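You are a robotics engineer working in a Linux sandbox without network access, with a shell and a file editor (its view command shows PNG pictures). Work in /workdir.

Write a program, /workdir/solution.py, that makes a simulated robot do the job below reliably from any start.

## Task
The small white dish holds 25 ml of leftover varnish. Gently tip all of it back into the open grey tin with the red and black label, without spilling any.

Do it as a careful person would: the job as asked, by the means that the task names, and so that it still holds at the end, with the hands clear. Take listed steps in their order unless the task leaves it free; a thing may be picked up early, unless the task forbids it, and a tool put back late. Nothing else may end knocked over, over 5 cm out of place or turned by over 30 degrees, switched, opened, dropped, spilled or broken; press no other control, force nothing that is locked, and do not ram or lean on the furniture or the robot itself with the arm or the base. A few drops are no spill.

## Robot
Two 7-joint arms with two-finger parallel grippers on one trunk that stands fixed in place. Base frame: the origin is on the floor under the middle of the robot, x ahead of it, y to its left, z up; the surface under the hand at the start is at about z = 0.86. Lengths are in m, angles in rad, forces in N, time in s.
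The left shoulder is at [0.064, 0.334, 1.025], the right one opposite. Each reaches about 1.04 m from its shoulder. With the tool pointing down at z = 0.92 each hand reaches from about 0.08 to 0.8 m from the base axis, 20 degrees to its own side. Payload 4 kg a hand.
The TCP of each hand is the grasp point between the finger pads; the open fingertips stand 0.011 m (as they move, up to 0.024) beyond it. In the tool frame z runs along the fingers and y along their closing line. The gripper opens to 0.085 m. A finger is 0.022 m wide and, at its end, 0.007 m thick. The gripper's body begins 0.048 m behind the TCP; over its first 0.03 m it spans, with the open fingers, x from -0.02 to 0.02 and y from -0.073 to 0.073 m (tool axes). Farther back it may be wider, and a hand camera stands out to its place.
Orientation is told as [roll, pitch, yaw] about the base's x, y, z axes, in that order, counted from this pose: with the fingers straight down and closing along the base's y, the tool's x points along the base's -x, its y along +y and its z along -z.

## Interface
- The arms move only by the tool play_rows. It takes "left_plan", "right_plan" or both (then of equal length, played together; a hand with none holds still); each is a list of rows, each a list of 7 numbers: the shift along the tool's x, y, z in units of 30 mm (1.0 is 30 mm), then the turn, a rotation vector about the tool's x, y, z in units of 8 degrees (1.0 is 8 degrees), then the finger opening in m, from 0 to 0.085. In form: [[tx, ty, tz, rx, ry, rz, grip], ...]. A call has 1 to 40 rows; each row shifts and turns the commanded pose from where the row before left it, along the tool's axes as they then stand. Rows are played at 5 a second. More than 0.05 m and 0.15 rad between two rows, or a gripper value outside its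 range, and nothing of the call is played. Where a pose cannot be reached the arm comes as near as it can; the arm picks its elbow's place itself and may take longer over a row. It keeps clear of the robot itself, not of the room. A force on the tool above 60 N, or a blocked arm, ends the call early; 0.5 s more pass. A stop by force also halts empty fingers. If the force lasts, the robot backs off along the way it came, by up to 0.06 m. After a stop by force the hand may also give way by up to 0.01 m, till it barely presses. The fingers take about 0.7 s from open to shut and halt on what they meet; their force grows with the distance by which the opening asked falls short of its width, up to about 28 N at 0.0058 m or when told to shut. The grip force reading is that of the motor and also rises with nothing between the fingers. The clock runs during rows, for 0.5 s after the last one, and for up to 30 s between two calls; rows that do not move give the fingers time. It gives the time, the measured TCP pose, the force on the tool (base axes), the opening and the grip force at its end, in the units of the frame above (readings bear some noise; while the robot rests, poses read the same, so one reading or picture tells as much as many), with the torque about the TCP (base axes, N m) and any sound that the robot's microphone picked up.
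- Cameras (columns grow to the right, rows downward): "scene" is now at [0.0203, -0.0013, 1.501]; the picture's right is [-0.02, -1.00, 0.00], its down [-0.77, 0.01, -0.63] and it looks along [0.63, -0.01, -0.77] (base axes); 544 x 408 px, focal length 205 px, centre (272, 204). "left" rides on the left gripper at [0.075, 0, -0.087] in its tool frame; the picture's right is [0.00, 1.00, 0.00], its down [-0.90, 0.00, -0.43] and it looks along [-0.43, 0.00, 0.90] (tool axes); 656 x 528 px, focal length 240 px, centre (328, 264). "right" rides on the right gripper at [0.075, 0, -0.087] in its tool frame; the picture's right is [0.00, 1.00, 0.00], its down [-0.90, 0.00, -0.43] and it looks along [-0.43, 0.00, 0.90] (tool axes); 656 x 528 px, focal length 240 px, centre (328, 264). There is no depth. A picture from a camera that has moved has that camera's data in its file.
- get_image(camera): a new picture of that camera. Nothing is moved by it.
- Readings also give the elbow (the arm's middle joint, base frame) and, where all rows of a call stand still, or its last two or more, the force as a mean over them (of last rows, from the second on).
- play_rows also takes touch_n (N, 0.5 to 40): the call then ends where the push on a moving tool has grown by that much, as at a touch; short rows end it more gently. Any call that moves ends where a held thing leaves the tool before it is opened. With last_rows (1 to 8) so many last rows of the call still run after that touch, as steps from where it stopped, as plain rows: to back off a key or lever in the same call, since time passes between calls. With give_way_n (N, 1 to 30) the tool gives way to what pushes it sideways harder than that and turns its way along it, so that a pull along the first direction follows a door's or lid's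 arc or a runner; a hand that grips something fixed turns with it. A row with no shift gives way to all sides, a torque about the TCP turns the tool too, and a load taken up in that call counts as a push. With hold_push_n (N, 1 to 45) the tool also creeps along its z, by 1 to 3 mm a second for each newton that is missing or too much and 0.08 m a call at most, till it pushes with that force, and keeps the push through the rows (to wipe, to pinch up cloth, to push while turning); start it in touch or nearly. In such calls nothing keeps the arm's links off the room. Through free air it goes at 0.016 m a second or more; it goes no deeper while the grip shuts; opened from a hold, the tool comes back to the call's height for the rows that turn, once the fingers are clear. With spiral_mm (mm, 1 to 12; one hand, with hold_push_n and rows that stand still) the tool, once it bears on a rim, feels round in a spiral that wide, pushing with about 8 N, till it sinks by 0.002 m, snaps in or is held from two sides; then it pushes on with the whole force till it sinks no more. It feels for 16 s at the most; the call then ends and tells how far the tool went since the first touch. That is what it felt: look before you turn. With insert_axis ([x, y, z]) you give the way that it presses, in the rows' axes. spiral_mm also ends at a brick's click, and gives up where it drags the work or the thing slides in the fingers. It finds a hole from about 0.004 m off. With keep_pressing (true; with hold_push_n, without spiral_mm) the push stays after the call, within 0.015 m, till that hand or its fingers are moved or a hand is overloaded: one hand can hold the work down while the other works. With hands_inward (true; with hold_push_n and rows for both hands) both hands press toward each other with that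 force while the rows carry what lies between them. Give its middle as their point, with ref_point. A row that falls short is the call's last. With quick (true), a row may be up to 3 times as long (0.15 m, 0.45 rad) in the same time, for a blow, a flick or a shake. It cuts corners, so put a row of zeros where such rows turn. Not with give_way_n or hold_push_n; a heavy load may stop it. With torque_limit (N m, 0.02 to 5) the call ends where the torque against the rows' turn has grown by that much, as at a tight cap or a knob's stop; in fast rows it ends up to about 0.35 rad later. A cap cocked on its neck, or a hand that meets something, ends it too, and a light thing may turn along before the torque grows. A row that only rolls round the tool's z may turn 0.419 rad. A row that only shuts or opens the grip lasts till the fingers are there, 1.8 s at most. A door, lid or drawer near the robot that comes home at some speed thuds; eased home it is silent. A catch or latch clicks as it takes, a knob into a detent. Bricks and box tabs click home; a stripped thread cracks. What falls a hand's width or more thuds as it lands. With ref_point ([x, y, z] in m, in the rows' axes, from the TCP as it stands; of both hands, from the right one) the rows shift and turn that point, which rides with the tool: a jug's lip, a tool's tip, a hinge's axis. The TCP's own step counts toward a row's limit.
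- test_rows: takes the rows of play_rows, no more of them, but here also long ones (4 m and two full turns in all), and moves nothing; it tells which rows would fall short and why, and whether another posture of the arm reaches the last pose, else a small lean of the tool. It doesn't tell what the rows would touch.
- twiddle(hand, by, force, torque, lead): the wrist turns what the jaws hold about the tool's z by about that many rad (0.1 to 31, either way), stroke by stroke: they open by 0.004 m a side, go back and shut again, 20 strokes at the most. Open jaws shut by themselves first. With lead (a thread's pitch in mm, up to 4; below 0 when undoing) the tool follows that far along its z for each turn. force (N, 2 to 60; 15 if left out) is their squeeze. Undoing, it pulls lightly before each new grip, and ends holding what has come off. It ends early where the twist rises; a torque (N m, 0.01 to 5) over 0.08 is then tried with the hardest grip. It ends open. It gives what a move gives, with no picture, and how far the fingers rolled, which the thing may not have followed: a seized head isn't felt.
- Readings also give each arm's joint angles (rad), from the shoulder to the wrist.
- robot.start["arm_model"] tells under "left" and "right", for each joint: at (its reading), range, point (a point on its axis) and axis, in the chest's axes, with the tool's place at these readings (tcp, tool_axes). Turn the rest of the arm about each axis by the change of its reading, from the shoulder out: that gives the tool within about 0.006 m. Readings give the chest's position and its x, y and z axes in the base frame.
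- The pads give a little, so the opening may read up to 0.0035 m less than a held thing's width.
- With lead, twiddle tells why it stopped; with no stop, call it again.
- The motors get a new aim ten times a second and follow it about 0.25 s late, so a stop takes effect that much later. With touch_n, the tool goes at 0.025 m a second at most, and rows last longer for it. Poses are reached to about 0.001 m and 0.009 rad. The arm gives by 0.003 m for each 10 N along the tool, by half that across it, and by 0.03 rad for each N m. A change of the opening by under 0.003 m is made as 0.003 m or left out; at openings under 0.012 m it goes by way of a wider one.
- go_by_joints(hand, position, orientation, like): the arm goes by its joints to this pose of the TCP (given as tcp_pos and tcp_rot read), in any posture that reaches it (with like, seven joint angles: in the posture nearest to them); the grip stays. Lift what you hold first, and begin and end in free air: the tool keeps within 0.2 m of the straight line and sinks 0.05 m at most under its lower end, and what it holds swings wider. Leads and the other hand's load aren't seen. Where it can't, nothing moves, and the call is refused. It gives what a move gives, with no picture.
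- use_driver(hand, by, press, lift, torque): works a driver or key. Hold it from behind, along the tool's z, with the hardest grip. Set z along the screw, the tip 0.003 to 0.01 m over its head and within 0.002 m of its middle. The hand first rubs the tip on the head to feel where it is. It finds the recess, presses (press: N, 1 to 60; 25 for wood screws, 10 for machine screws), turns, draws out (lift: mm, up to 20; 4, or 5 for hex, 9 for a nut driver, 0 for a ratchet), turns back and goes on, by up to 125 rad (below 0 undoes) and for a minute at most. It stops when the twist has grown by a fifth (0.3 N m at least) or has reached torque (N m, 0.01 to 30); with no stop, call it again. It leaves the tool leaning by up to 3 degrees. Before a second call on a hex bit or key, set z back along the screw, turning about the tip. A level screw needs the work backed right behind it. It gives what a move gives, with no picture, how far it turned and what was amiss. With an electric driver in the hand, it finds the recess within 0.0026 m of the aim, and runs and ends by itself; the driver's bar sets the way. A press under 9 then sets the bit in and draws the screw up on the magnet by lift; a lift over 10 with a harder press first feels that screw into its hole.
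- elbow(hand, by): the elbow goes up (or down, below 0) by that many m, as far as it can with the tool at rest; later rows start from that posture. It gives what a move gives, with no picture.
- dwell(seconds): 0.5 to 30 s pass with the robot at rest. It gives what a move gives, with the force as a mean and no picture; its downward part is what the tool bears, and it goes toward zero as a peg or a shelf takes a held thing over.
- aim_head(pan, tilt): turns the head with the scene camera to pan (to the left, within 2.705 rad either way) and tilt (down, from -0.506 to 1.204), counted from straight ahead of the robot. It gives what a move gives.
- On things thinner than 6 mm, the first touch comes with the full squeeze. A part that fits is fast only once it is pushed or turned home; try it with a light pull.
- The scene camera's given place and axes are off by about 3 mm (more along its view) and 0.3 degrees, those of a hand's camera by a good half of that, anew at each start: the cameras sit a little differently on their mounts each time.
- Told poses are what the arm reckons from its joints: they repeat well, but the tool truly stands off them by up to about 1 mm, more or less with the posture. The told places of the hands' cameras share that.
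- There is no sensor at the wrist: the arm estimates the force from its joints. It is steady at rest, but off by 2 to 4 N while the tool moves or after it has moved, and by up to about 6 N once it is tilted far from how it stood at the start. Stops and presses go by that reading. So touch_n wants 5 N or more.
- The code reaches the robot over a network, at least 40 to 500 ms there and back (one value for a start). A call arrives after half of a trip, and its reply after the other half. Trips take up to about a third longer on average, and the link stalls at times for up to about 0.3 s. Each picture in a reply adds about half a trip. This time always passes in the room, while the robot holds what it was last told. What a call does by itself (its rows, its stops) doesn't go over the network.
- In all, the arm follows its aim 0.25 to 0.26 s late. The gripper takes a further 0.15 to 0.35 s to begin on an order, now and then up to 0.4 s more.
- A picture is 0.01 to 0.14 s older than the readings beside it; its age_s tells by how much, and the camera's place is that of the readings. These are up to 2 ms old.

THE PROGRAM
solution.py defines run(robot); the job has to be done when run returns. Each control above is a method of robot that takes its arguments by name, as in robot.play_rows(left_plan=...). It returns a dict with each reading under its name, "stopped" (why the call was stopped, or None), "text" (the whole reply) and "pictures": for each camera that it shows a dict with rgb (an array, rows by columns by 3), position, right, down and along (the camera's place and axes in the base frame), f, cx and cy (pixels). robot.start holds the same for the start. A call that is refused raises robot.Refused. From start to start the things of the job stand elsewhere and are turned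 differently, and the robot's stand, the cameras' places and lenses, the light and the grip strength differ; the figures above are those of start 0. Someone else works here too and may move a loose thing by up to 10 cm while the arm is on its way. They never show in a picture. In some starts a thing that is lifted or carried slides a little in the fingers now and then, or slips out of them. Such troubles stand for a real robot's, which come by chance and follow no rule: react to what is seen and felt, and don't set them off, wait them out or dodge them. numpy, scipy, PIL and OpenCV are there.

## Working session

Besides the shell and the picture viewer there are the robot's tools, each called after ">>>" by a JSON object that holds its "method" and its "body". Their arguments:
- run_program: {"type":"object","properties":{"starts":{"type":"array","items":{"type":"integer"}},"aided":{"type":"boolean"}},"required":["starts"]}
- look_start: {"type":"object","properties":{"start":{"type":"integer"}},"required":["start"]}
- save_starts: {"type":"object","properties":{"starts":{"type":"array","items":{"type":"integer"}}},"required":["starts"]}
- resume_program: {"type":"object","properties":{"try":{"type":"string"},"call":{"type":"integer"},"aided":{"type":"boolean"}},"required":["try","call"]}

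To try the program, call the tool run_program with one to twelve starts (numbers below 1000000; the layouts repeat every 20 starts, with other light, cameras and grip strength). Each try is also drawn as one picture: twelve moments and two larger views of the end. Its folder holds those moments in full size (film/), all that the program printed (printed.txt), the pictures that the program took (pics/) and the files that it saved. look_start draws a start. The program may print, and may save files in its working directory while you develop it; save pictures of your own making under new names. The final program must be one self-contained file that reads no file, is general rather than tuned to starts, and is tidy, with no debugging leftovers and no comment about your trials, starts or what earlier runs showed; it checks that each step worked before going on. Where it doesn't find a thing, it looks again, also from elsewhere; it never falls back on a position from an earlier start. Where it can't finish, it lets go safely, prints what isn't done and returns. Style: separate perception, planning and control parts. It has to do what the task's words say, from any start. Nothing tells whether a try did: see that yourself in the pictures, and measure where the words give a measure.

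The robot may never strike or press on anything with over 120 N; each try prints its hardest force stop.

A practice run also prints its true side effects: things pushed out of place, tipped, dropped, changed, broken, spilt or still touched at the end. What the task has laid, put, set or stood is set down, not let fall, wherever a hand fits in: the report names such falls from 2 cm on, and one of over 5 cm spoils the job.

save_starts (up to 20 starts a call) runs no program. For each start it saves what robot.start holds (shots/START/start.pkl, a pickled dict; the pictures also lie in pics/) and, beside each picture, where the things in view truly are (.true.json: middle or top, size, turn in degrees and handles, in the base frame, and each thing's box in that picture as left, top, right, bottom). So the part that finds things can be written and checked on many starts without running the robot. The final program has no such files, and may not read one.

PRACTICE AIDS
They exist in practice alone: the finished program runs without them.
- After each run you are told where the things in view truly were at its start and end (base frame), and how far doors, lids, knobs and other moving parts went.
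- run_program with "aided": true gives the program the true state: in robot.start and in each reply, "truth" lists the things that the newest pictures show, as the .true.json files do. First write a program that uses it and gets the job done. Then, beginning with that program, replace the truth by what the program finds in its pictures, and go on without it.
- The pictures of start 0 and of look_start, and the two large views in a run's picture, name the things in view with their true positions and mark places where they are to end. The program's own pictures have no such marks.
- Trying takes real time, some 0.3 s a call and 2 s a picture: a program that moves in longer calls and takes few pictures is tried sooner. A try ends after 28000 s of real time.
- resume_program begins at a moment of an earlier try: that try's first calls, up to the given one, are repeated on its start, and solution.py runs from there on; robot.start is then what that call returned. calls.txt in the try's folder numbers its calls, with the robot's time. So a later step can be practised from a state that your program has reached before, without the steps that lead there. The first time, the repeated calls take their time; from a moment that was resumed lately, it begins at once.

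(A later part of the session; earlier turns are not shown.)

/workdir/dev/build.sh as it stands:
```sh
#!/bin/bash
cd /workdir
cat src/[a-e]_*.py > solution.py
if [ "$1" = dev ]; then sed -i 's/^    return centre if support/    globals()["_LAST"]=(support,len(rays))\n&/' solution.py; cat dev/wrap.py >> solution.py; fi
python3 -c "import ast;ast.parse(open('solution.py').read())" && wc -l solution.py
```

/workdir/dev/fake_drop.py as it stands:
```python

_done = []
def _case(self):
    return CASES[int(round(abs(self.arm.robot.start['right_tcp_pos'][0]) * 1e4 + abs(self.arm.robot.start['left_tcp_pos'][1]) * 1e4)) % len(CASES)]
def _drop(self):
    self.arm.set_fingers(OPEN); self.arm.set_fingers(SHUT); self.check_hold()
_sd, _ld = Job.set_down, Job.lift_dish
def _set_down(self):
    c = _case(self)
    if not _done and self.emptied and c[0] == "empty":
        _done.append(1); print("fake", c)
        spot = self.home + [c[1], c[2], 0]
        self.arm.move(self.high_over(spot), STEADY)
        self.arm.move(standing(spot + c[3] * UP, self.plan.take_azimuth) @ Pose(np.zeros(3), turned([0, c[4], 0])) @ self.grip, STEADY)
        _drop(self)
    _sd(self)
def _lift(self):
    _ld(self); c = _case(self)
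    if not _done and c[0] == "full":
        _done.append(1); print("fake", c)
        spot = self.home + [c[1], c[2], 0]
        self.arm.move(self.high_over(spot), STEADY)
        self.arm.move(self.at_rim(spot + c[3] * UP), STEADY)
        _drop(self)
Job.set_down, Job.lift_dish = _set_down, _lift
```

>>> {"method": "run_program", "body": {"starts": [4,5,2,1,16,17,7], "aided": true}}

```text
start 4: the program ran to its end; ended at 174 s after 121 calls; force stops 0; side effects: none; picture: runs/035_start4/film.png
truly, at the start (base frame, m): glue dish middle [0.562, -0.019, 0.881], turned 113.0 degrees; polyurethane tin middle [0.407, -0.121, 0.926], turned -137.0 degrees; speed dial middle [0.288, 0.053, 1.012], turned to 100.0 degrees (shut 0.0, open 200.0); sander switch middle [0.357, -0.03, 0.999], slid to -0.004 (shut -0.004, open 0.004); orbital sander middle [0.305, 0.031, 0.951], turned 128.0 degrees; block plane middle [0.35, -0.297, 0.926], turned 33.0 degrees; dust box middle [0.259, 0.09, 0.912], turned 128.0 degrees; green-jawed bar clamp middle [0.395, -0.406, 0.904], turned 70.0 degrees; beer caddy middle [0.442, 0.256, 0.942], turned 32.0 degrees; cardboard box lid middle [0.357, -0.3, 0.904], turned to -0.0 degrees (shut 0.0, open 150.0); clamp trigger middle [0.363, -0.379, 0.942], turned to -0.0 degrees (shut 0.0, open 22.0); sanding pad middle [0.325, 0.005, 0.872], turned to 0.0 degrees (shut 0.0, open 360.0); clamp trigger middle [0.451, -0.363, 0.948], turned to -0.0 degrees (shut 0.0, open 22.0); black-jawed bar clamp middle [0.45, -0.383, 0.915], turned 60.0 degrees; claw hammer middle [0.396, -0.249, 0.872], turned 4.0 degrees; clamp release lever middle [0.396, -0.382, 0.931], turned to -0.0 degrees (shut 0.0, open 14.0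)
truly, at the end (base frame, m): glue dish middle [0.562, -0.02, 0.881], turned 109.0 degrees; polyurethane tin middle [0.407, -0.121, 0.926], turned -137.0 degrees; sander switch middle [0.357, -0.03, 0.999], slid to -0.004 (shut -0.004, open 0.004); wood shaving middle [0.569, 0.053, 0.869], turned -130.0 degrees; wood shaving middle [0.603, 0.052, 0.871], turned 175.0 degrees; wood shaving middle [0.468, -0.025, 0.871], turned 120.0 degrees; mains adapter middle [0.682, -0.097, 0.88], turned 82.0 degrees; wood shaving middle [0.666, -0.018, 0.863], turned -20.0 degrees; black-jawed bar clamp middle [0.541, -0.331, 0.945], turned 79.0 degrees; green-jawed bar clamp middle [0.604, -0.309, 0.913], turned 68.0 degrees; black-jawed bar clamp middle [0.552, -0.309, 0.895], turned 79.0 degrees; plywood work board middle [0.474, 0.1, 0.863], turned 90.0 degrees; orbital sander middle [0.305, 0.031, 0.951], turned 128.0 degrees; spring clamp handle middle [0.68, -0.161, 0.869], turned to -0.0 degrees (shut 0.0, open 34.0); speed dial middle [0.288, 0.053, 1.012], turned to 100.0 degrees (shut 0.0, open 200.0); barrel plug middle [0.747, -0.054, 0.864], turned 100.0 degrees
truly, parts that move: speed dial turns from 0 (shut) to 200 (open) degrees: 100 at the start, 100 to 100 on the way, 100 at the end; sander switch slides from -4 (shut) to 4 (open) mm: -4 at the start, -4 to -4 on the way, -4 at the end; cardboard box lid turns from 0 (shut) to 150 (open) degrees: -0 at the start, -0 to -0 on the way, -0 at the end; clamp trigger turns from 0 (shut) to 22 (open) degrees: -0 at the start, -0 to -0 on the way, -0 at the end; sanding pad turns from 0 (shut) to 360 (open) degrees: 0 at the start, 0 to 0 on the way, 0 at the end; clamp trigger turns from 0 (shut) to 22 (open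) degrees: -0 at the start, -0 to -0 on the way, -0 at the end; clamp release lever turns from 0 (shut) to 14 (open) degrees: -0 at the start, -0 to -0 on the way, -0 at the end; clamp release lever turns from 0 (shut) to 14 (open) degrees: -0 at the start, -0 to -0 on the way, -0 at the end
fake ('empty', -0.023, -0.06, 0.1, 0)
Trouble: the dish has left the fingers.
Trouble: the dish was not seen in its place.
Done: the varnish is in the tin and the dish stands in its place.

start 5: the program ran to its end; ended at 187 s after 105 calls; force stops 0; side effects: none; picture: runs/035_start5/film.png
truly, at the start (base frame, m): glue dish middle [0.491, -0.013, 0.881], turned 67.0 degrees; polyurethane tin middle [0.357, -0.121, 0.926], turned -137.0 degrees; speed dial middle [0.238, 0.053, 1.012], turned to 100.0 degrees (shut 0.0, open 200.0); sander switch middle [0.307, -0.03, 0.999], slid to -0.004 (shut -0.004, open 0.004); clamp trigger middle [0.401, -0.363, 0.948], turned to -0.0 degrees (shut 0.0, open 22.0); clamp release lever middle [0.435, -0.357, 0.948], turned to -0.0 degrees (shut 0.0, open 14.0); green-jawed bar clamp middle [0.345, -0.406, 0.904], turned 70.0 degrees; beer caddy middle [0.392, 0.256, 0.942], turned 32.0 degrees; sliding jaw middle [0.439, -0.394, 0.953], slid to -0.0 (shut -0.04, open 0.15); black-jawed bar clamp middle [0.4, -0.383, 0.915], turned 60.0 degrees; clamp trigger middle [0.313, -0.379, 0.942], turned to -0.0 degrees (shut 0.0, open 22.0); clamp release lever middle [0.346, -0.382, 0.931], turned to -0.0 degrees (shut 0.0, open 14.0); orbital sander middle [0.255, 0.031, 0.951], turned 128.0 degrees; clamp trigger middle [0.46, -0.323, 0.925], turned to -0.0 degrees (shut 0.0, open 22.0); block plane middle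 [0.3, -0.297, 0.926], turned 33.0 degrees; black-jawed bar clamp middle [0.49, -0.331, 0.945], turned 79.0 degrees
truly, at the end (base frame, m): glue dish middle [0.49, -0.01, 0.881], turned 68.0 degrees; polyurethane tin middle [0.357, -0.121, 0.926], turned -137.0 degrees; sander switch middle [0.307, -0.03, 0.999], slid to -0.004 (shut -0.004, open 0.004); speed dial middle [0.238, 0.053, 1.012], turned to 100.0 degrees (shut 0.0, open 200.0); wood shaving middle [0.418, -0.025, 0.871], turned 120.0 degrees; wood shaving middle [0.553, 0.052, 0.871], turned 175.0 degrees; orbital sander middle [0.255, 0.031, 0.951], turned 128.0 degrees; black-jawed bar clamp middle [0.491, -0.331, 0.945], turned 79.0 degrees; mains adapter middle [0.632, -0.097, 0.88], turned 82.0 degrees; bottle cap middle [0.706, 0.451, 1.09], turned -23.0 degrees; bottle cap middle [0.717, 0.385, 1.09], turned -70.0 degrees; beer caddy middle [0.392, 0.256, 0.942], turned 32.0 degrees; green-jawed bar clamp middle [0.554, -0.309, 0.913], turned 68.0 degrees; plywood work board middle [0.424, 0.1, 0.863], turned 90.0 degrees; black-jawed bar clamp middle [0.502, -0.309, 0.895], turned 79.0 degrees; wood glue bottle middle [0.447, 0.572, 0.974], turned 28.0 degrees
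truly, parts that move: speed dial turns from 0 (shut) to 200 (open) degrees: 100 at the start, 100 to 100 on the way, 100 at the end; sander switch slides from -4 (shut) to 4 (open) mm: -4 at the start, -4 to -4 on the way, -4 at the end; clamp trigger turns from 0 (shut) to 22 (open) degrees: -0 at the start, -0 to -0 on the way, -0 at the end; clamp release lever turns from 0 (shut) to 14 (open) degrees: -0 at the start, -0 to -0 on the way, -0 at the end; sliding jaw slides from -40 (shut) to 150 (open) mm: -0 at the start, -0 to -0 on the way, 0 at the end; clamp trigger turns from 0 (shut) to 22 (open) degrees: -0 at the start, -0 to -0 on the way, -0 at the end; clamp release lever turns from 0 (shut) to 14 (open) degrees: -0 at the start, -0 to -0 on the way, -0 at the end; clamp trigger turns from 0 (shut) to 22 (open) degrees: -0 at the start, -0 to -0 on the way, -0 at the end
fake ('empty', -0.023, -0.06, 0.1, 0)
Trouble: the dish has left the fingers.
Trouble: the dish was not seen in its place.
Done: the varnish is in the tin and the dish stands in its place.

start 2: the program ran to its end; ended at 166 s after 83 calls; force stops 0; side effects: none; picture: runs/035_start2/film.png
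truly, at the start (base frame, m): glue dish middle [0.505, -0.015, 0.881], turned -79.0 degrees; polyurethane tin middle [0.357, -0.121, 0.926], turned -137.0 degrees; speed dial middle [0.238, 0.053, 1.012], turned to 100.0 degrees (shut 0.0, open 200.0); sander switch middle [0.307, -0.03, 0.999], slid to -0.004 (shut -0.004, open 0.004); green-jawed bar clamp middle [0.345, -0.406, 0.904], turned 70.0 degrees; block plane middle [0.3, -0.297, 0.926], turned 33.0 degrees; orbital sander middle [0.255, 0.031, 0.951], turned 128.0 degrees; clamp trigger middle [0.401, -0.363, 0.948], turned to -0.0 degrees (shut 0.0, open 22.0); cardboard box lid middle [0.307, -0.3, 0.904], turned to -0.0 degrees (shut 0.0, open 150.0); black-jawed bar clamp middle [0.4, -0.383, 0.915], turned 60.0 degrees; clamp trigger middle [0.313, -0.379, 0.942], turned to -0.0 degrees (shut 0.0, open 22.0); clamp release lever middle [0.435, -0.357, 0.948], turned to -0.0 degrees (shut 0.0, open 14.0); black-jawed bar clamp middle [0.49, -0.331, 0.945], turned 79.0 degrees; beer caddy middle [0.392, 0.256, 0.942], turned 32.0 degrees; clamp release lever middle [0.346, -0.382, 0.931], turned to -0.0 degrees (shut 0.0, open 14.0); claw hammer middle [0.346, -0.249, 0.872], turned 4.0 degrees
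truly, at the end (base frame, m): glue dish middle [0.49, -0.022, 0.881], turned -75.0 degrees; polyurethane tin middle [0.357, -0.121, 0.926], turned -137.0 degrees; sander switch middle [0.307, -0.03, 0.999], slid to -0.004 (shut -0.004, open 0.004); speed dial middle [0.238, 0.053, 1.012], turned to 100.0 degrees (shut 0.0, open 200.0); orbital sander middle [0.255, 0.031, 0.951], turned 128.0 degrees; beer caddy middle [0.392, 0.256, 0.942], turned 32.0 degrees; wood shaving middle [0.418, -0.025, 0.871], turned 120.0 degrees; wood shaving middle [0.553, 0.052, 0.871], turned 175.0 degrees; plywood work board middle [0.424, 0.1, 0.863], turned 90.0 degrees; bottle cap middle [0.717, 0.385, 1.09], turned -70.0 degrees; black-jawed bar clamp middle [0.491, -0.331, 0.945], turned 79.0 degrees; wood glue bottle middle [0.447, 0.572, 0.974], turned 28.0 degrees; mains adapter middle [0.632, -0.097, 0.88], turned 82.0 degrees; sanding pad middle [0.275, 0.005, 0.872], turned to 0.0 degrees (shut 0.0, open 360.0); green-jawed bar clamp middle [0.554, -0.309, 0.913], turned 68.0 degrees; black-jawed bar clamp middle [0.502, -0.309, 0.895], turned 79.0 degrees
truly, parts that move: speed dial turns from 0 (shut) to 200 (open) degrees: 100 at the start, 100 to 100 on the way, 100 at the end; sander switch slides from -4 (shut) to 4 (open) mm: -4 at the start, -4 to -4 on the way, -4 at the end; clamp trigger turns from 0 (shut) to 22 (open) degrees: -0 at the start, -0 to -0 on the way, -0 at the end; cardboard box lid turns from 0 (shut) to 150 (open) degrees: -0 at the start, -0 to -0 on the way, -0 at the end; clamp trigger turns from 0 (shut) to 22 (open) degrees: -0 at the start, -0 to -0 on the way, -0 at the end; clamp release lever turns from 0 (shut) to 14 (open) degrees: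 -0 at the start, -0 to -0 on the way, -0 at the end; clamp release lever turns from 0 (shut) to 14 (open) degrees: -0 at the start, -0 to -0 on the way, -0 at the end; clamp trigger turns from 0 (shut) to 22 (open) degrees: -0 at the start, -0 to -0 on the way, -0 at the end
fake ('empty', -0.04, 0.04, 0.08, 0)
Trouble: the dish has left the fingers.
Trouble: the dish was not seen in its place.
Trouble: the dish is no longer where it was.
Done: the varnish is in the tin and the dish stands in its place.

start 1: the program ran to its end; ended at 211 s after 134 calls; force stops 0; side effects: glue dish tipped; picture: runs/035_start1/film.png
truly, at the start (base frame, m): glue dish middle [0.543, -0.018, 0.881], turned 0.0 degrees; polyurethane tin middle [0.357, -0.121, 0.926], turned -137.0 degrees; speed dial middle [0.238, 0.053, 1.012], turned to 100.0 degrees (shut 0.0, open 200.0); sander switch middle [0.307, -0.03, 0.999], slid to -0.004 (shut -0.004, open 0.004); beer caddy middle [0.392, 0.256, 0.942], turned 32.0 degrees; orbital sander middle [0.255, 0.031, 0.951], turned 128.0 degrees; green-jawed bar clamp middle [0.345, -0.406, 0.904], turned 70.0 degrees; block plane middle [0.3, -0.297, 0.926], turned 33.0 degrees; black-jawed bar clamp middle [0.4, -0.383, 0.915], turned 60.0 degrees; black-jawed bar clamp middle [0.49, -0.331, 0.945], turned 79.0 degrees; clamp trigger middle [0.401, -0.363, 0.948], turned to -0.0 degrees (shut 0.0, open 22.0); cardboard box lid middle [0.307, -0.3, 0.904], turned to -0.0 degrees (shut 0.0, open 150.0); clamp release lever middle [0.435, -0.357, 0.948], turned to -0.0 degrees (shut 0.0, open 14.0); dust box middle [0.209, 0.09, 0.912], turned 128.0 degrees; clamp trigger middle [0.313, -0.379, 0.942],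 turned to -0.0 degrees (shut 0.0, open 22.0); claw hammer middle [0.346, -0.249, 0.872], turned 4.0 degrees
truly, at the end (base frame, m): glue dish middle [0.645, -0.029, 0.889], turned 65.0 degrees; polyurethane tin middle [0.357, -0.121, 0.926], turned -137.0 degrees; sander switch middle [0.307, -0.03, 0.999], slid to -0.004 (shut -0.004, open 0.004); speed dial middle [0.238, 0.053, 1.012], turned to 100.0 degrees (shut 0.0, open 200.0); wood shaving middle [0.418, -0.025, 0.871], turned 120.0 degrees; wood shaving middle [0.519, 0.053, 0.869], turned -130.0 degrees; orbital sander middle [0.255, 0.031, 0.951], turned 128.0 degrees; wood shaving middle [0.553, 0.052, 0.871], turned 175.0 degrees; black-jawed bar clamp middle [0.491, -0.331, 0.945], turned 79.0 degrees; mains adapter middle [0.632, -0.097, 0.88], turned 82.0 degrees; green-jawed bar clamp middle [0.554, -0.309, 0.913], turned 68.0 degrees; wood shaving middle [0.62, -0.04, 0.863], turned 4.0 degrees; beer caddy middle [0.392, 0.256, 0.942], turned 32.0 degrees; black-jawed bar clamp middle [0.502, -0.309, 0.895], turned 79.0 degrees; bottle cap middle [0.717, 0.385, 1.09], turned -70.0 degrees; plywood work board middle [0.424, 0.1, 0.863], turned 90.0 degrees
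truly, parts that move: speed dial turns from 0 (shut) to 200 (open) degrees: 100 at the start, 100 to 100 on the way, 100 at the end; sander switch slides from -4 (shut) to 4 (open) mm: -4 at the start, -4 to -4 on the way, -4 at the end; clamp trigger turns from 0 (shut) to 22 (open) degrees: -0 at the start, -0 to -0 on the way, -0 at the end; cardboard box lid turns from 0 (shut) to 150 (open) degrees: -0 at the start, -0 to -0 on the way, -0 at the end; clamp release lever turns from 0 (shut) to 14 (open) degrees: -0 at the start, -0 to -0 on the way, -0 at the end; clamp trigger turns from 0 (shut) to 22 (open) degrees: -0 at the start, -0 to -0 on the way, -0 at the end; clamp release lever turns from 0 (shut) to 14 (open) degrees: -0 at the start, -0 to -0 on the way, -0 at the end; clamp trigger turns from 0 (shut) to 22 (open) degrees: -0 at the start, -0 to -0 on the way, -0 at the end
fake ('empty', 0.07, 0.03, 0.1, 0)
Trouble: the dish has left the fingers.
Trouble: the dish was not seen in its place.
Trouble: dish and tin were not both seen from above.
Trouble: the dish was not seen in its place.
Trouble: found no dish.
Trouble: the dish was not seen in its place.
Trouble: found no dish.
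Trouble: the dish was not seen in its place.
Trouble: found no dish.
Trouble: the dish was not seen in its place.
Trouble: found no dish.
Trouble: the dish was not seen in its place.
Not done: the varnish is in the tin, but the dish is not back in its place.

start 16: the program ran to its end; ended at 232 s after 119 calls; force stops 0; side effects: none; picture: runs/035_start16/film.png
truly, at the start (base frame, m): glue dish middle [0.519, -0.036, 0.881], turned 63.0 degrees; polyurethane tin middle [0.357, -0.121, 0.926], turned -137.0 degrees; speed dial middle [0.238, 0.053, 1.012], turned to 100.0 degrees (shut 0.0, open 200.0); sander switch middle [0.307, -0.029, 0.999], slid to -0.004 (shut -0.004, open 0.004); clamp trigger middle [0.401, -0.363, 0.948], turned to -0.0 degrees (shut 0.0, open 22.0); clamp release lever middle [0.435, -0.356, 0.948], turned to -0.0 degrees (shut 0.0, open 14.0); green-jawed bar clamp middle [0.345, -0.406, 0.904], turned 70.0 degrees; orbital sander middle [0.255, 0.031, 0.951], turned 128.0 degrees; black-jawed bar clamp middle [0.4, -0.383, 0.915], turned 60.0 degrees; sliding jaw middle [0.439, -0.393, 0.953], slid to -0.0 (shut -0.04, open 0.15); clamp trigger middle [0.46, -0.323, 0.925], turned to -0.0 degrees (shut 0.0, open 22.0); black-jawed bar clamp middle [0.491, -0.331, 0.945], turned 79.0 degrees; clamp trigger middle [0.313, -0.379, 0.942], turned to -0.0 degrees (shut 0.0, open 22.0); beer caddy middle [0.392, 0.256, 0.942], turned 32.0 degrees; block plane middle [0.3, -0.297, 0.926], turned 33.0 degrees; clamp release lever middle [0.346, -0.382, 0.931], turned to -0.0 degrees (shut 0.0, open 14.0)
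truly, at the end (base frame, m): glue dish middle [0.519, -0.034, 0.881], turned 64.0 degrees; polyurethane tin middle [0.357, -0.121, 0.926], turned -137.0 degrees; sander switch middle [0.307, -0.029, 0.999], slid to -0.004 (shut -0.004, open 0.004); black-jawed bar clamp middle [0.491, -0.331, 0.945], turned 79.0 degrees; mains adapter middle [0.632, -0.097, 0.88], turned 82.0 degrees; wood shaving middle [0.553, 0.052, 0.871], turned 175.0 degrees; green-jawed bar clamp middle [0.554, -0.309, 0.913], turned 68.0 degrees; wood shaving middle [0.418, -0.024, 0.871], turned 120.0 degrees; black-jawed bar clamp middle [0.502, -0.308, 0.895], turned 79.0 degrees; bottle cap middle [0.706, 0.452, 1.09], turned -23.0 degrees; bottle cap middle [0.717, 0.385, 1.09], turned -70.0 degrees; speed dial middle [0.238, 0.053, 1.012], turned to 100.0 degrees (shut 0.0, open 200.0); orbital sander middle [0.255, 0.031, 0.951], turned 128.0 degrees; beer caddy middle [0.392, 0.256, 0.942], turned 32.0 degrees; spring clamp handle middle [0.63, -0.161, 0.869], turned to -0.0 degrees (shut 0.0, open 34.0); wood glue bottle middle [0.447, 0.572, 0.974], turned 28.0 degrees
truly, parts that move: speed dial turns from 0 (shut) to 200 (open) degrees: 100 at the start, 100 to 100 on the way, 100 at the end; sander switch slides from -4 (shut) to 4 (open) mm: -4 at the start, -4 to -4 on the way, -4 at the end; clamp trigger turns from 0 (shut) to 22 (open) degrees: -0 at the start, -0 to -0 on the way, -0 at the end; clamp release lever turns from 0 (shut) to 14 (open) degrees: -0 at the start, -0 to -0 on the way, -0 at the end; sliding jaw slides from -40 (shut) to 150 (open) mm: -0 at the start, -0 to -0 on the way, 0 at the end; clamp trigger turns from 0 (shut) to 22 (open) degrees: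 -0 at the start, -0 to -0 on the way, -0 at the end; clamp trigger turns from 0 (shut) to 22 (open) degrees: -0 at the start, -0 to -0 on the way, -0 at the end; clamp release lever turns from 0 (shut) to 14 (open) degrees: -0 at the start, -0 to -0 on the way, -0 at the end
fake ('empty', 0.0, -0.045, 0.1, 0.5)
Trouble: the dish has left the fingers.
Trouble: the dish was not seen in its place.
Trouble: the dish is no longer where it was.
Trouble: the dish was not seen in its place.
Done: the varnish is in the tin and the dish stands in its place.

start 17: the program ran to its end; ended at 161 s after 81 calls; force stops 0; side effects: none; picture: runs/035_start17/film.png
truly, at the start (base frame, m): glue dish middle [0.527, -0.023, 0.881], turned 45.0 degrees; polyurethane tin middle [0.357, -0.121, 0.926], turned -137.0 degrees; speed dial middle [0.238, 0.053, 1.012], turned to 100.0 degrees (shut 0.0, open 200.0); sander switch middle [0.307, -0.029, 0.999], slid to -0.004 (shut -0.004, open 0.004); beer caddy middle [0.392, 0.256, 0.942], turned 32.0 degrees; orbital sander middle [0.255, 0.031, 0.951], turned 128.0 degrees; block plane middle [0.3, -0.297, 0.926], turned 33.0 degrees; green-jawed bar clamp middle [0.345, -0.406, 0.904], turned 70.0 degrees; clamp trigger middle [0.313, -0.379, 0.942], turned to -0.0 degrees (shut 0.0, open 22.0); clamp trigger middle [0.401, -0.363, 0.948], turned to -0.0 degrees (shut 0.0, open 22.0); dust box middle [0.209, 0.09, 0.912], turned 128.0 degrees; cardboard box lid middle [0.307, -0.3, 0.904], turned to -0.0 degrees (shut 0.0, open 150.0); clamp release lever middle [0.435, -0.356, 0.948], turned to -0.0 degrees (shut 0.0, open 14.0); clamp release lever middle [0.346, -0.382, 0.931], turned to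 -0.0 degrees (shut 0.0, open 14.0); black-jawed bar clamp middle [0.4, -0.383, 0.915], turned 60.0 degrees; plywood work board middle [0.424, 0.1, 0.863], turned 90.0 degrees
truly, at the end (base frame, m): glue dish middle [0.517, -0.025, 0.881], turned 44.0 degrees; polyurethane tin middle [0.357, -0.121, 0.926], turned -137.0 degrees; sander switch middle [0.307, -0.029, 0.999], slid to -0.004 (shut -0.004, open 0.004); black-jawed bar clamp middle [0.491, -0.331, 0.945], turned 79.0 degrees; green-jawed bar clamp middle [0.554, -0.309, 0.913], turned 68.0 degrees; black-jawed bar clamp middle [0.502, -0.308, 0.895], turned 79.0 degrees; mains adapter middle [0.632, -0.097, 0.88], turned 82.0 degrees; wood shaving middle [0.418, -0.024, 0.871], turned 120.0 degrees; wood shaving middle [0.553, 0.052, 0.871], turned 175.0 degrees; wood shaving middle [0.519, 0.054, 0.869], turned -130.0 degrees; spring clamp handle middle [0.63, -0.161, 0.869], turned to -0.0 degrees (shut 0.0, open 34.0); black-jawed bar clamp middle [0.4, -0.383, 0.915], turned 60.0 degrees; adapter lead middle [0.661, -0.205, 0.886]; spring clamp middle [0.648, -0.183, 0.869], turned -145.0 degrees; orbital sander middle [0.255, 0.031, 0.951], turned 128.0 degrees; bottle cap middle [0.717, 0.385, 1.09], turned -70.0 degrees
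truly, parts that move: speed dial turns from 0 (shut) to 200 (open) degrees: 100 at the start, 100 to 100 on the way, 100 at the end; sander switch slides from -4 (shut) to 4 (open) mm: -4 at the start, -4 to -4 on the way, -4 at the end; clamp trigger turns from 0 (shut) to 22 (open) degrees: -0 at the start, -0 to -0 on the way, -0 at the end; clamp trigger turns from 0 (shut) to 22 (open) degrees: -0 at the start, -0 to -0 on the way, -0 at the end; cardboard box lid turns from 0 (shut) to 150 (open) degrees: -0 at the start, -0 to -0 on the way, -0 at the end; clamp release lever turns from 0 (shut) to 14 (open) degrees: -0 at the start, -0 to -0 on the way, -0 at the end; clamp release lever turns from 0 (shut) to 14 (open) degrees: -0 at the start, -0 to -0 on the way, -0 at the end; sliding jaw slides from -40 (shut) to 150 (open) mm: -0 at the start, -0 to -0 on the way, -0 at the end
fake ('empty', 0.0, -0.045, 0.1, 0.5)
Trouble: the dish has left the fingers.
Trouble: the dish was not seen in its place.
Trouble: the dish is no longer where it was.
Done: the varnish is in the tin and the dish stands in its place.

start 7: the program ran to its end; ended at 239 s after 98 calls; force stops 0; side effects: varnish tin was pushed out of place; picture: runs/035_start7/film.png
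truly, at the start (base frame, m): glue dish middle [0.515, -0.025, 0.881], turned -13.0 degrees; polyurethane tin middle [0.357, -0.121, 0.926], turned -137.0 degrees; speed dial middle [0.238, 0.053, 1.012], turned to 100.0 degrees (shut 0.0, open 200.0); sander switch middle [0.307, -0.029, 0.999], slid to -0.004 (shut -0.004, open 0.004); clamp trigger middle [0.401, -0.363, 0.948], turned to -0.0 degrees (shut 0.0, open 22.0); clamp release lever middle [0.435, -0.356, 0.948], turned to -0.0 degrees (shut 0.0, open 14.0); green-jawed bar clamp middle [0.345, -0.406, 0.904], turned 70.0 degrees; clamp trigger middle [0.313, -0.379, 0.942], turned to -0.0 degrees (shut 0.0, open 22.0); sliding jaw middle [0.439, -0.393, 0.953], slid to -0.0 (shut -0.04, open 0.15); orbital sander middle [0.255, 0.031, 0.951], turned 128.0 degrees; black-jawed bar clamp middle [0.4, -0.383, 0.915], turned 60.0 degrees; clamp release lever middle [0.346, -0.382, 0.931], turned to -0.0 degrees (shut 0.0, open 14.0); block plane middle [0.3, -0.297, 0.926], turned 33.0 degrees; clamp trigger middle [0.46, -0.323, 0.925], turned to -0.0 degrees (shut 0.0, open 22.0); beer caddy middle [0.392, 0.256, 0.942], turned 32.0 degrees; cardboard box lid middle [0.307, -0.3, 0.904], turned to -0.0 degrees (shut 0.0, open 150.0)
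truly, at the end (base frame, m): glue dish middle [0.515, -0.025, 0.881], turned -11.0 degrees; polyurethane tin middle [0.296, -0.173, 0.926], turned -94.0 degrees; wood shaving middle [0.519, 0.054, 0.869], turned -130.0 degrees; wood shaving middle [0.553, 0.052, 0.871], turned 175.0 degrees; wood shaving middle [0.418, -0.024, 0.871], turned 120.0 degrees; mains adapter middle [0.632, -0.097, 0.88], turned 82.0 degrees; wood shaving middle [0.616, -0.018, 0.863], turned -20.0 degrees; black-jawed bar clamp middle [0.491, -0.331, 0.945], turned 79.0 degrees; green-jawed bar clamp middle [0.554, -0.309, 0.913], turned 68.0 degrees; black-jawed bar clamp middle [0.502, -0.308, 0.895], turned 79.0 degrees; sander switch middle [0.259, -0.036, 1.003], slid to -0.004 (shut -0.004, open 0.004); spring clamp handle middle [0.63, -0.161, 0.869], turned to -0.0 degrees (shut 0.0, open 34.0); plywood work board middle [0.424, 0.1, 0.863], turned 90.0 degrees; barrel plug middle [0.697, -0.054, 0.864], turned 100.0 degrees; spring clamp middle [0.648, -0.183, 0.869], turned -145.0 degrees; adapter lead middle [0.661, -0.205, 0.886]
truly, parts that move: speed dial turns from 0 (shut) to 200 (open) degrees: 100 at the start, 100 to 100 on the way, 100 at the end; sander switch slides from -4 (shut) to 4 (open) mm: -4 at the start, -4 to -4 on the way, -4 at the end; clamp trigger turns from 0 (shut) to 22 (open) degrees: -0 at the start, -0 to -0 on the way, -0 at the end; clamp release lever turns from 0 (shut) to 14 (open) degrees: -0 at the start, -0 to -0 on the way, -0 at the end; clamp trigger turns from 0 (shut) to 22 (open) degrees: -0 at the start, -0 to -0 on the way, -0 at the end; sliding jaw slides from -40 (shut) to 150 (open) mm: -0 at the start, -0 to -0 on the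 way, 0 at the end; clamp release lever turns from 0 (shut) to 14 (open) degrees: -0 at the start, -0 to -0 on the way, -0 at the end; clamp trigger turns from 0 (shut) to 22 (open) degrees: -0 at the start, -0 to -0 on the way, -0 at the end
fake ('full', -0.02, -0.04, 0.006, 0)
Trouble: the tin is no longer where it was.
Done: the varnish is in the tin and the dish stands in its place.
```

```bash
cd /workdir && dev/build.sh; python3 dev/sum.py 035 | cut -c1-200
```

```text
879 solution.py
== runs/035_start1
   PLAN [ 36. -60. -54.] dish [544.5 -17.4 894.3] tin [ 358.7 -120.5  984.8] top 1.02 clear [25. 25. 25.]
   TIN True [-0.  -1.5  0. ] support 0.98 rays 53
   grips [ 0.3 0.4 -0.4] 0.94 [ 0.3 0.4 -0.6] 0.99 [ 0.6 0.5 -0.7] 1.00 [ 0.3 0.6 -0.5] 1.00 [ 0.5 0.6 -0.2] 0.00
   test_rows 1 tilts ['0', '0', '0', '10', '1'] mingap 0.0
== runs/035_start2
   PLAN [ 36. -20. -44.] dish [505.5 -15.2 895.2] tin [ 357.7 -120.8  986.5] top 1.02 clear [25. 25. 25.]
   TIN True [ 0.6 -0.5  0. ] support 1.00 rays 52
   PLAN [ 36.  90. -44.] dish [465.7  25.4 895.1] tin [ 357.5 -120.8  986.3] top 1.02 clear [25. 25. 25.]
   DISH MOVED  79  159.8 play reach_for_dish>follow              [465, 26, 881] [490, -22, 881]
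   grips [0.3 0.2 0.1] 0.99 [-0.6 0.7 -0.3] 0.95 [-0.3 0.7 -0.3] 1.00 [-0.6 1.1 0.4] 1.00 [-0.2 0.9 0.1] 0.00
   test_rows 4 tilts ['0', '0', '1', '10', '1'] mingap 0.0
== runs/035_start4
   PLAN [ 36. -20. -68.] dish [561.1 -19.6 893.2] tin [ 405.5 -120.8  984.4] top 1.02 clear [25. 25. 25.]
   TIN True [1.3 0.5 0. ] support 1.00 rays 53
   PLAN [ 36. -70. -68.] dish [539.  -79.8 893.6] tin [ 405.5 -120.6  984.6] top 1.02 clear [ 9. 15. 25.]
   grips [ 0.4 -0.5 0.5] 1.00 [ 0.5 -0.2 -0.7] 1.00 [ 0.5 -0.2 -1.1] 1.00 [-0.4 0.1 0. ] 1.00 [-0.4 0.1 0.2] 0.00 [0.3 0.2 0.1] 0.00 [ 0.2 0.3 -0.5] 0.00 [ 0.5 0.1 -0.3] 0.00
   test_rows 32 tilts ['0', '0', '0', '10', '1', '0', '0', '1'] mingap 0.0
== runs/035_start5
   PLAN [ 24.   0. -44.] dish [489.8 -12.2 893. ] tin [ 355.6 -120.2  983.7] top 1.02 clear [25. 25. 25.]
   TIN True [ 1.1 -0.1  0. ] support 1.00 rays 59
   PLAN [ 30. 130. -44.] dish [480.3 -93.9 893.1] tin [ 355.6 -120.1  983.6] top 1.02 clear [11. 25. 25.]
   grips [0.1 0.6 0.3] 1.00 [-0.1 0.6 -0.8] 0.99 [-0. 0.1 -0.5] 0.99 [0.2 0.2 0.2] 0.99 [ 0.4 0.4 -0. ] 0.00 [ 0.5 -0.1 -0.6] 0.00 [ 0.7 1.2 -1.1] 0.00 [ 0.4 1. -1.1] 0.00
   test_rows 16 tilts ['0', '0', '1', '10', '0', '0', '0', '0'] mingap 0.0
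== runs/035_start7
   PLAN [ 36. -80. -64.] dish [515.6 -22.2 895.2] tin [ 357.5 -117.9  986.3] top 1.02 clear [25. 25. 25.]
   TIN MOVED  37   78.9 play aim_at_tin>go_over_tin>follow      [357, -121] [296, -172]
   TIN False [0. 0. 0.] support 0.99 rays 89
   TIN False [0. 0. 0.] support 1.00 rays 90
   PLAN [ 36. -80. -75.] dish [515.7 -22.8 895.1] tin [ 296.3 -170.3  986.6] top 1.02 clear [25. 25. 25.]
   TIN True [ 1.6 -1.9  0. ] support 1.00 rays 53
   grips [ 0.4 -0. 0.2] 1.00 [ 0.4 2.7 -0.5] 1.00 [ 0.7 3. -1. ] 1.00 [-1.8 3.1 -7.6] 1.00 [-1.2 2.9 -7.6] 1.00 [-0.6 -0.3 0.3] 1.00 [-0.4 2.7 -0.8] 1.00 [-0.4 2.5 -0.8] 1.00 [-0.1 2.3 -0.6] 1.00 [-0.
   test_rows 2 tilts ['0', '0', '0', '10', '0', '0', '0', '0', '10', '1'] mingap 67.2
== runs/035_start16
   PLAN [ 36. -50. -54.] dish [517.7 -37.3 893.4] tin [ 355.8 -122.7  985.2] top 1.02 clear [25. 25. 25.]
   TIN True [-0.5  1.3  0. ] support 1.00 rays 52
   PLAN [ 36. -70. -64.] dish [514.1 -83.4 893.9] tin [ 355.8 -122.6  985.3] top 1.02 clear [25. 25. 25.]
   DISH MOVED  75  153.7 play reach_for_dish>follow              [515, -82, 881] [496, -24, 881]
   DISH MOVED  76  153.7 get_ reach_for_dish>check_places        [496, -24, 881] [484, 10, 881]
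   PLAN [ 24.  20. -44.] dish [482.7   8.8 893.7] tin [ 355.8 -122.7  985.1] top 1.02 clear [25. 25. 24.]
   grips [0.7 0.1 0.9] 0.79 [ 0.7 -1.3 0.2] 0.81 [ 0.3 -1.1 0.3] 0.99 [ 0.1 -1.4 1.2] 1.00 [ 0.3 -1.4 0.6] 0.00 [1. 0.1 0.3] 0.00 [ 0.8 -1.9 0.5] 0.00 [ 0.9 -2. -0. ] 0.01
   test_rows 3 tilts ['0', '0', '0', '10', '0', '0', '0', '0'] mingap 0.0
== runs/035_start17
   PLAN [ 42. -10. -44.] dish [527.6 -21.5 896.8] tin [ 357.7 -120.3  987.9] top 1.024 clear [25. 25. 25.]
   TIN True [0.2 1.  0. ] support 1.00 rays 50
   PLAN [ 36. -80. -64.] dish [514.8 -74.8 897.2] tin [ 357.7 -120.3  987.9] top 1.024 clear [25. 25. 25.]
   DISH MOVED  77  153.2 play reach_for_dish>follow              [514, -76, 881] [517, -25, 881]
   grips [-0.1 0. 0.7] 1.00 [0.5 0.7 0.8] 1.00 [0.6 0.6 0.8] 1.00 [-0.6 0.9 0.8] 1.00 [-0.5 0.9 1.4] 0.00
   test_rows 2 tilts ['0', '0', '0', '10', '1'] mingap 0.0
```

```bash
cd /workdir && echo S7; sed -n '/lift_dish/,/sees_tin/p' runs/035_start7/log.txt | cut -c1-175 | head -18; for s in 2 16 17; do echo S$s; grep -n "" runs/035_start$s/log.txt | awk -v RS='\n' '/PLAN/{n++} n==2{print; c++} c>7{exit}' | cut -c1-175; done; echo S1; grep -A12 "_drop" runs/035_start1/log.txt | head -16 | cut -c1-175
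```

```text
S7
 28   55.2 play lift_dish>set_fingers>follow           p[518, -27, 892] g67.2 F[-1.7, 1.2, -0.2] D[518, -25, 881] y-12.0 t0 rel[-7.7, 0.0, 7.8] T[357, -121]
 29   57.7 play _lift>lift_dish>follow                 p[518, -26, 912] g67.2 F[-1.0, 1.8, -1.2] D[518, -24, 901] y-12.0 t0 rel[-8.1, -0.2, 7.2] T[357, -121]
 30   57.7 get_ check_grip>_see>see_grip               p[518, -26, 912] g67.2 F[-1.0, 1.8, -1.2] D[518, -24, 901] y-12.0 t0 rel[-8.1, -0.2, 7.2] T[357, -121]
GRIP [ 0.4  2.7 -0.5] share 1.00
 31   63.0 play _lift>lift_dish>follow                 p[515, -26, 1072] g67.2 F[-2.0, 1.4, -1.2] D[515, -24, 1062] y-13.0 t0 rel[-7.5, -0.2, 7.1] T[357, -121]
 32   63.0 get_ check_grip>_see>see_grip               p[515, -26, 1072] g67.2 F[-2.0, 1.4, -1.2] D[515, -24, 1061] y-13.0 t0 rel[-8.1, -0.2, 7.9] T[357, -121]
GRIP [ 0.7  3.  -1. ] share 1.00
 33   65.7 play _lift>follow                           p[495, -66, 1072] g67.2 F[-1.8, 1.6, -1.6] D[495, -64, 1062] y-12.0 t0 rel[-8.1, -0.2, 6.9] T[357, -121]
 34   70.7 play _lift>follow                           p[495, -66, 899] g67.2 F[-1.2, 2.3, -0.4] D[495, -64, 888] y-12.0 t0 rel[-8.2, -0.1, 7.2] T[357, -121]
 35   72.3 play _drop>set_fingers>follow               p[495, -66, 899] g84.8 F[-1.2, 2.3, 0.0] D[495, -62, 881] y-12.0 t0 rel[-13.9, -0.4, 11.9] T[357, -121]
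 36   74.3 play _drop>set_fingers>follow               p[495, -66, 899] g67.6 F[-1.2, 2.2, 0.0] D[495, -62, 881] y-12.0 t0 rel[-14.0, -0.5, 12.1] T[357, -121]
 37   78.9 play aim_at_tin>go_over_tin>follow          p[342, -90, 899] g67.6 F[4.7, 2.2, 0.6] D[340, -87, 881] y3.0 t0 rel[-13.6, 0.2, 12.5] T[296, -172]
 38   83.1 play aim_at_tin>go_over_tin>follow          p[338, -90, 1034] g67.6 F[0.6, 0.0, -3.4] D[337, -87, 1016] y5.0 t1 rel[-13.5, -0.3, 12.3] T[296, -173]
 39   85.9 play tip_to>tip_through>follow              p[341, -91, 1037] g67.6 F[-0.2, 0.5, -2.0] D[338, -85, 1021] y4.0 t10 rel[-13.0, -0.3, 11.6] T[296, -173]
 40   85.9 get_ check_grip>_see>see_grip               p[341, -91, 1037] g67.6 F[-0.2, 0.5, -2.0] D[338, -85, 1021] y4.0 t10 rel[-13.0, -0.3, 11.6] T[296, -173]
GRIP [-1.8  3.1 -7.6] share 1.00
TIN False [0. 0. 0.] support 0.99 rays 89
 41   89.3 play tip_to>tip_through>follow              p[342, -92, 1041] g67.6 F[-1.7, 1.1, -2.2] D[340, -88, 1024] y5.0 t0 rel[-13.4, -0.2, 11.5] T[296, -173]
S2
85:PLAN [ 36.  90. -44.] dish [465.7  25.4 895.1] tin [ 357.5 -120.8  986.3] top 1.02 clear [25. 25. 25.]
86: 77  153.4 play reach_for_dish>follow                  p[467, 29, 1072] g85.2 F[1.1, 1.4, 0.9] D[465, 26, 881] y-75.0 t0 T[357, -121]
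87: 78  153.4 get_ reach_for_dish>check_places            p[467, 29, 1072] g85.2 F[1.1, 1.4, 0.9] D[465, 26, 881] y-75.0 t0 T[357, -121]
88: 79  159.8 play reach_for_dish>follow                  p[464, 28, 951] g84.8 F[-0.2, -1.0, 0.1] D[490, -22, 881] y-75.0 t0 T[357, -121]
89: 80  159.8 get_ reach_for_dish>check_places            p[464, 28, 951] g84.8 F[-0.2, -1.0, 0.1] D[490, -22, 881] y-75.0 t0 T[357, -121]
90: 81  163.1 play withdraw>follow                        p[464, 28, 981] g85.2 F[0.6, -0.2, -0.5] D[490, -22, 881] y-75.0 t0 T[357, -121]
91: 82  165.8 play withdraw>follow                        p[464, 28, 1175] g84.8 F[1.7, -1.3, -0.7] D[490, -22, 881] y-75.0 t0 T[357, -121]
92: 83  165.8 get_ check_home                             p[464, 28, 1175] g84.8 F[1.7, -1.3, -0.7] D[490, -22, 881] y-75.0 t0 T[357, -121]
S16
81:PLAN [ 36. -70. -64.] dish [514.1 -83.4 893.9] tin [ 355.8 -122.6  985.3] top 1.02 clear [25. 25. 25.]
82: 73  147.4 play reach_for_dish>follow                  p[516, -86, 1072] g85.3 F[2.2, 1.0, 1.4] D[515, -82, 881] y63.0 t0 T[357, -121]
83: 74  147.4 get_ reach_for_dish>check_places            p[516, -86, 1072] g85.3 F[2.2, 1.0, 1.4] D[515, -82, 881] y63.0 t0 T[357, -121]
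84: 75  153.7 play reach_for_dish>follow                  p[515, -86, 949] g85.3 F[1.3, 1.9, -0.7] D[496, -24, 881] y63.0 t0 T[357, -121]
85: 76  153.7 get_ reach_for_dish>check_places            p[515, -86, 949] g85.3 F[1.3, 1.9, -0.7] D[484, 10, 881] y63.0 t0 T[357, -121]
86: 77  157.0 play withdraw>follow                        p[515, -85, 980] g85.3 F[0.0, 2.5, 0.5] D[484, 10, 881] y63.0 t0 T[357, -121]
87: 78  159.5 play withdraw>follow                        p[515, -85, 1176] g85.3 F[0.1, 1.0, 0.4] D[484, 10, 881] y63.0 t0 T[357, -121]
88: 79  159.5 get_ check_home                             p[515, -85, 1176] g85.3 F[0.1, 1.0, 0.4] D[484, 10, 881] y63.0 t0 T[357, -121]
S17
83:PLAN [ 36. -80. -64.] dish [514.8 -74.8 897.2] tin [ 357.7 -120.3  987.9] top 1.024 clear [25. 25. 25.]
84: 75  146.8 play reach_for_dish>follow                  p[516, -77, 1076] g85.1 F[0.2, 0.7, 2.0] D[514, -76, 881] y45.0 t0 T[357, -121]
85: 76  146.8 get_ reach_for_dish>check_places            p[516, -77, 1076] g85.1 F[0.2, 0.7, 2.0] D[514, -76, 881] y45.0 t0 T[357, -121]
86: 77  153.2 play reach_for_dish>follow                  p[516, -77, 953] g85.1 F[0.3, 0.6, 3.1] D[517, -25, 881] y44.0 t0 T[357, -121]
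87: 78  153.2 get_ reach_for_dish>check_places            p[516, -77, 953] g85.1 F[0.3, 0.6, 3.1] D[517, -25, 881] y44.0 t0 T[357, -121]
88: 79  156.4 play withdraw>follow                        p[515, -77, 983] g85.1 F[0.1, 0.8, -1.3] D[517, -25, 881] y44.0 t0 T[357, -121]
89: 80  160.3 play withdraw>follow                        p[515, -77, 1154] g85.1 F[0.8, 0.7, 0.7] D[517, -25, 881] y44.0 t0 T[357, -121]
90: 81  160.3 get_ check_home                             p[515, -77, 1154] g85.1 F[0.8, 0.7, 0.7] D[517, -25, 881] y44.0 t0 T[357, -121]
S1
 46  103.1 play _drop>set_fingers>follow               p[615, 8, 990] g84.8 F[-0.9, 1.5, 0.1] D[643, -33, 889] y65.0 t75 T[357, -121]
 47  105.1 play _drop>set_fingers>follow               p[615, 8, 990] g0.0 F[-0.9, 1.5, 0.1] D[645, -29, 889] y65.0 t75 rel[-21.6, -6.9, 109.7] T[357, -121]
 48  107.9 play withdraw>follow                        p[615, 8, 1020] g0.0 F[0.0, 0.1, -2.8] D[645, -29, 889] y65.0 t75 rel[-39.1, -7.0, 134.0] T[357, -121]
 49  109.2 play withdraw>follow                        p[615, 8, 1056] g0.0 F[-0.2, 1.0, -1.1] D[645, -29, 889] y65.0 t75 rel[-59.8, -7.2, 162.8] T[357, -121]
 50  111.0 play withdraw>set_fingers>follow            p[615, 9, 1055] g84.8 F[-1.1, 2.0, -1.0] D[645, -29, 889] y65.0 t75 T[357, -121]
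 51  111.0 get_ check_home                             p[615, 9, 1055] g84.8 F[-1.1, 2.0, -1.0] D[645, -29, 889] y65.0 t75 T[357, -121]
 52  114.8 play check_home>look_from>follow            p[485, -20, 1170] g84.8 F[0.4, -0.7, -0.8] D[645, -29, 889] y65.0 t75 T[357, -121]
 53  114.8 get_ check_home>look_from                   p[485, -20, 1170] g84.8 F[0.4, -0.7, -0.8] D[645, -29, 889] y65.0 t75 T[357, -121]
 54  117.5 play survey>look_from>follow                p[323, -145, 1171] g84.8 F[-0.3, 0.4, 0.1] D[645, -29, 889] y65.0 t75 T[357, -121]
 55  117.5 get_ survey>look_from                       p[323, -145, 1171] g84.8 F[-0.3, 0.4, 0.1] D[645, -29, 889] y65.0 t75 T[357, -121]
 56  119.1 play survey>look_from>follow                p[322, -69, 1169] g84.8 F[0.6, -2.2, 0.2] D[645, -29, 889] y65.0 t75 T[357, -121]
 57  119.1 get_ survey>look_from                       p[322, -69, 1169] g84.8 F[0.6, -2.2, 0.2] D[645, -29, 889] y65.0 t75 T[357, -121]
 58  120.7 play survey>look_from>follow                p[322, 7, 1170] g84.8 F[0.6, -1.4, -1.1] D[645, -29, 889] y65.0 t75 T[357, -121]
 59  120.7 get_ survey>look_from                       p[322, 7, 1170] g84.8 F[0.6, -1.4, -1.1] D[645, -29, 889] y65.0 t75 T[357, -121]
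```

View /workdir/runs/035_start1/film.png

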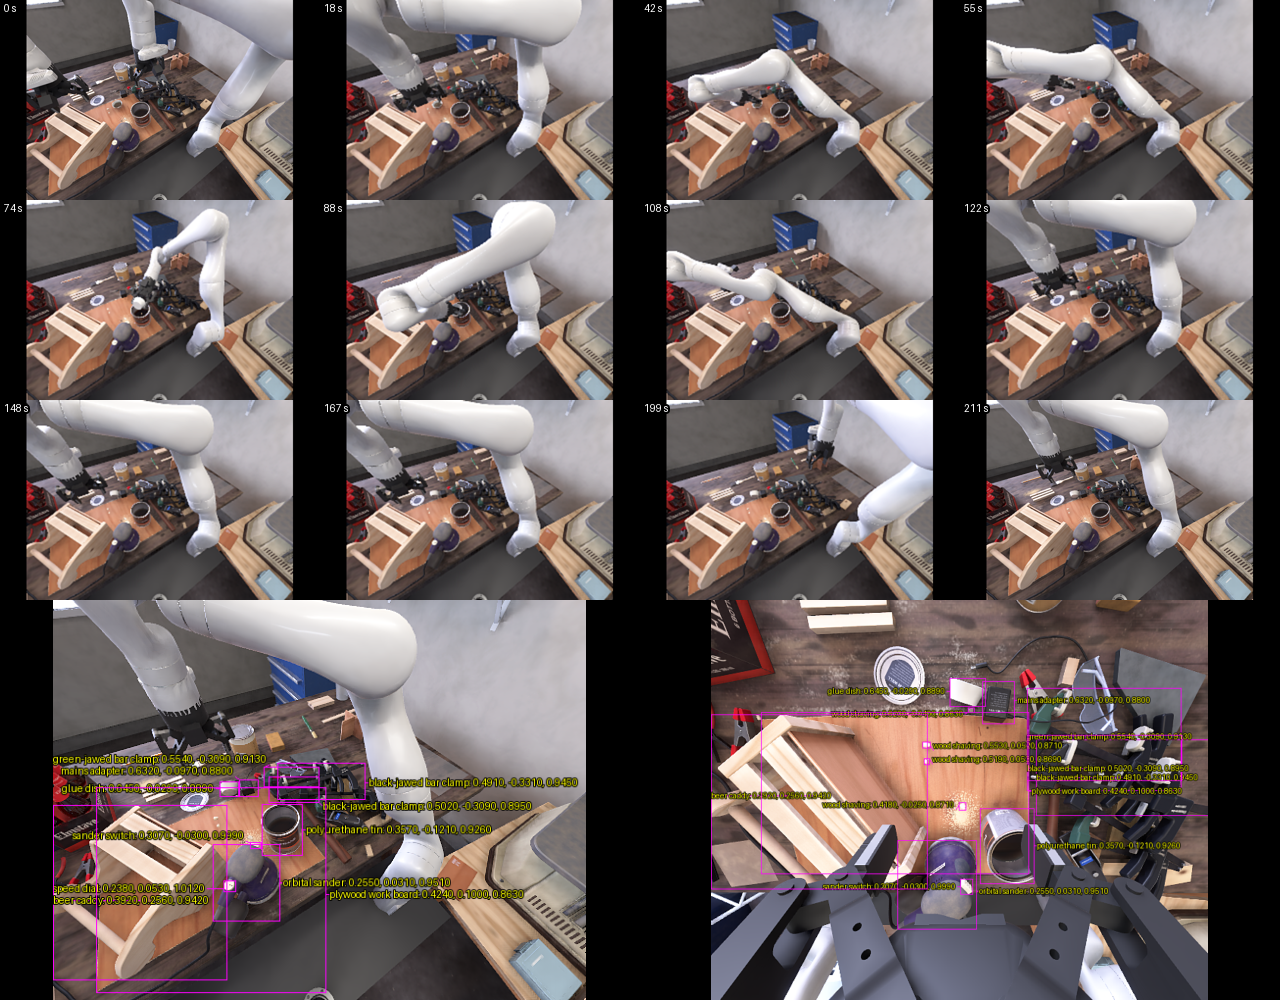

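```bash
cd /workdir && dev/build.sh dev; cat dev/fake_drop.py >> solution.py; echo 'CASES=[("full",-0.01,-0.04,0.034,0)]' >> solution.py
```

```text
930 solution.py
```

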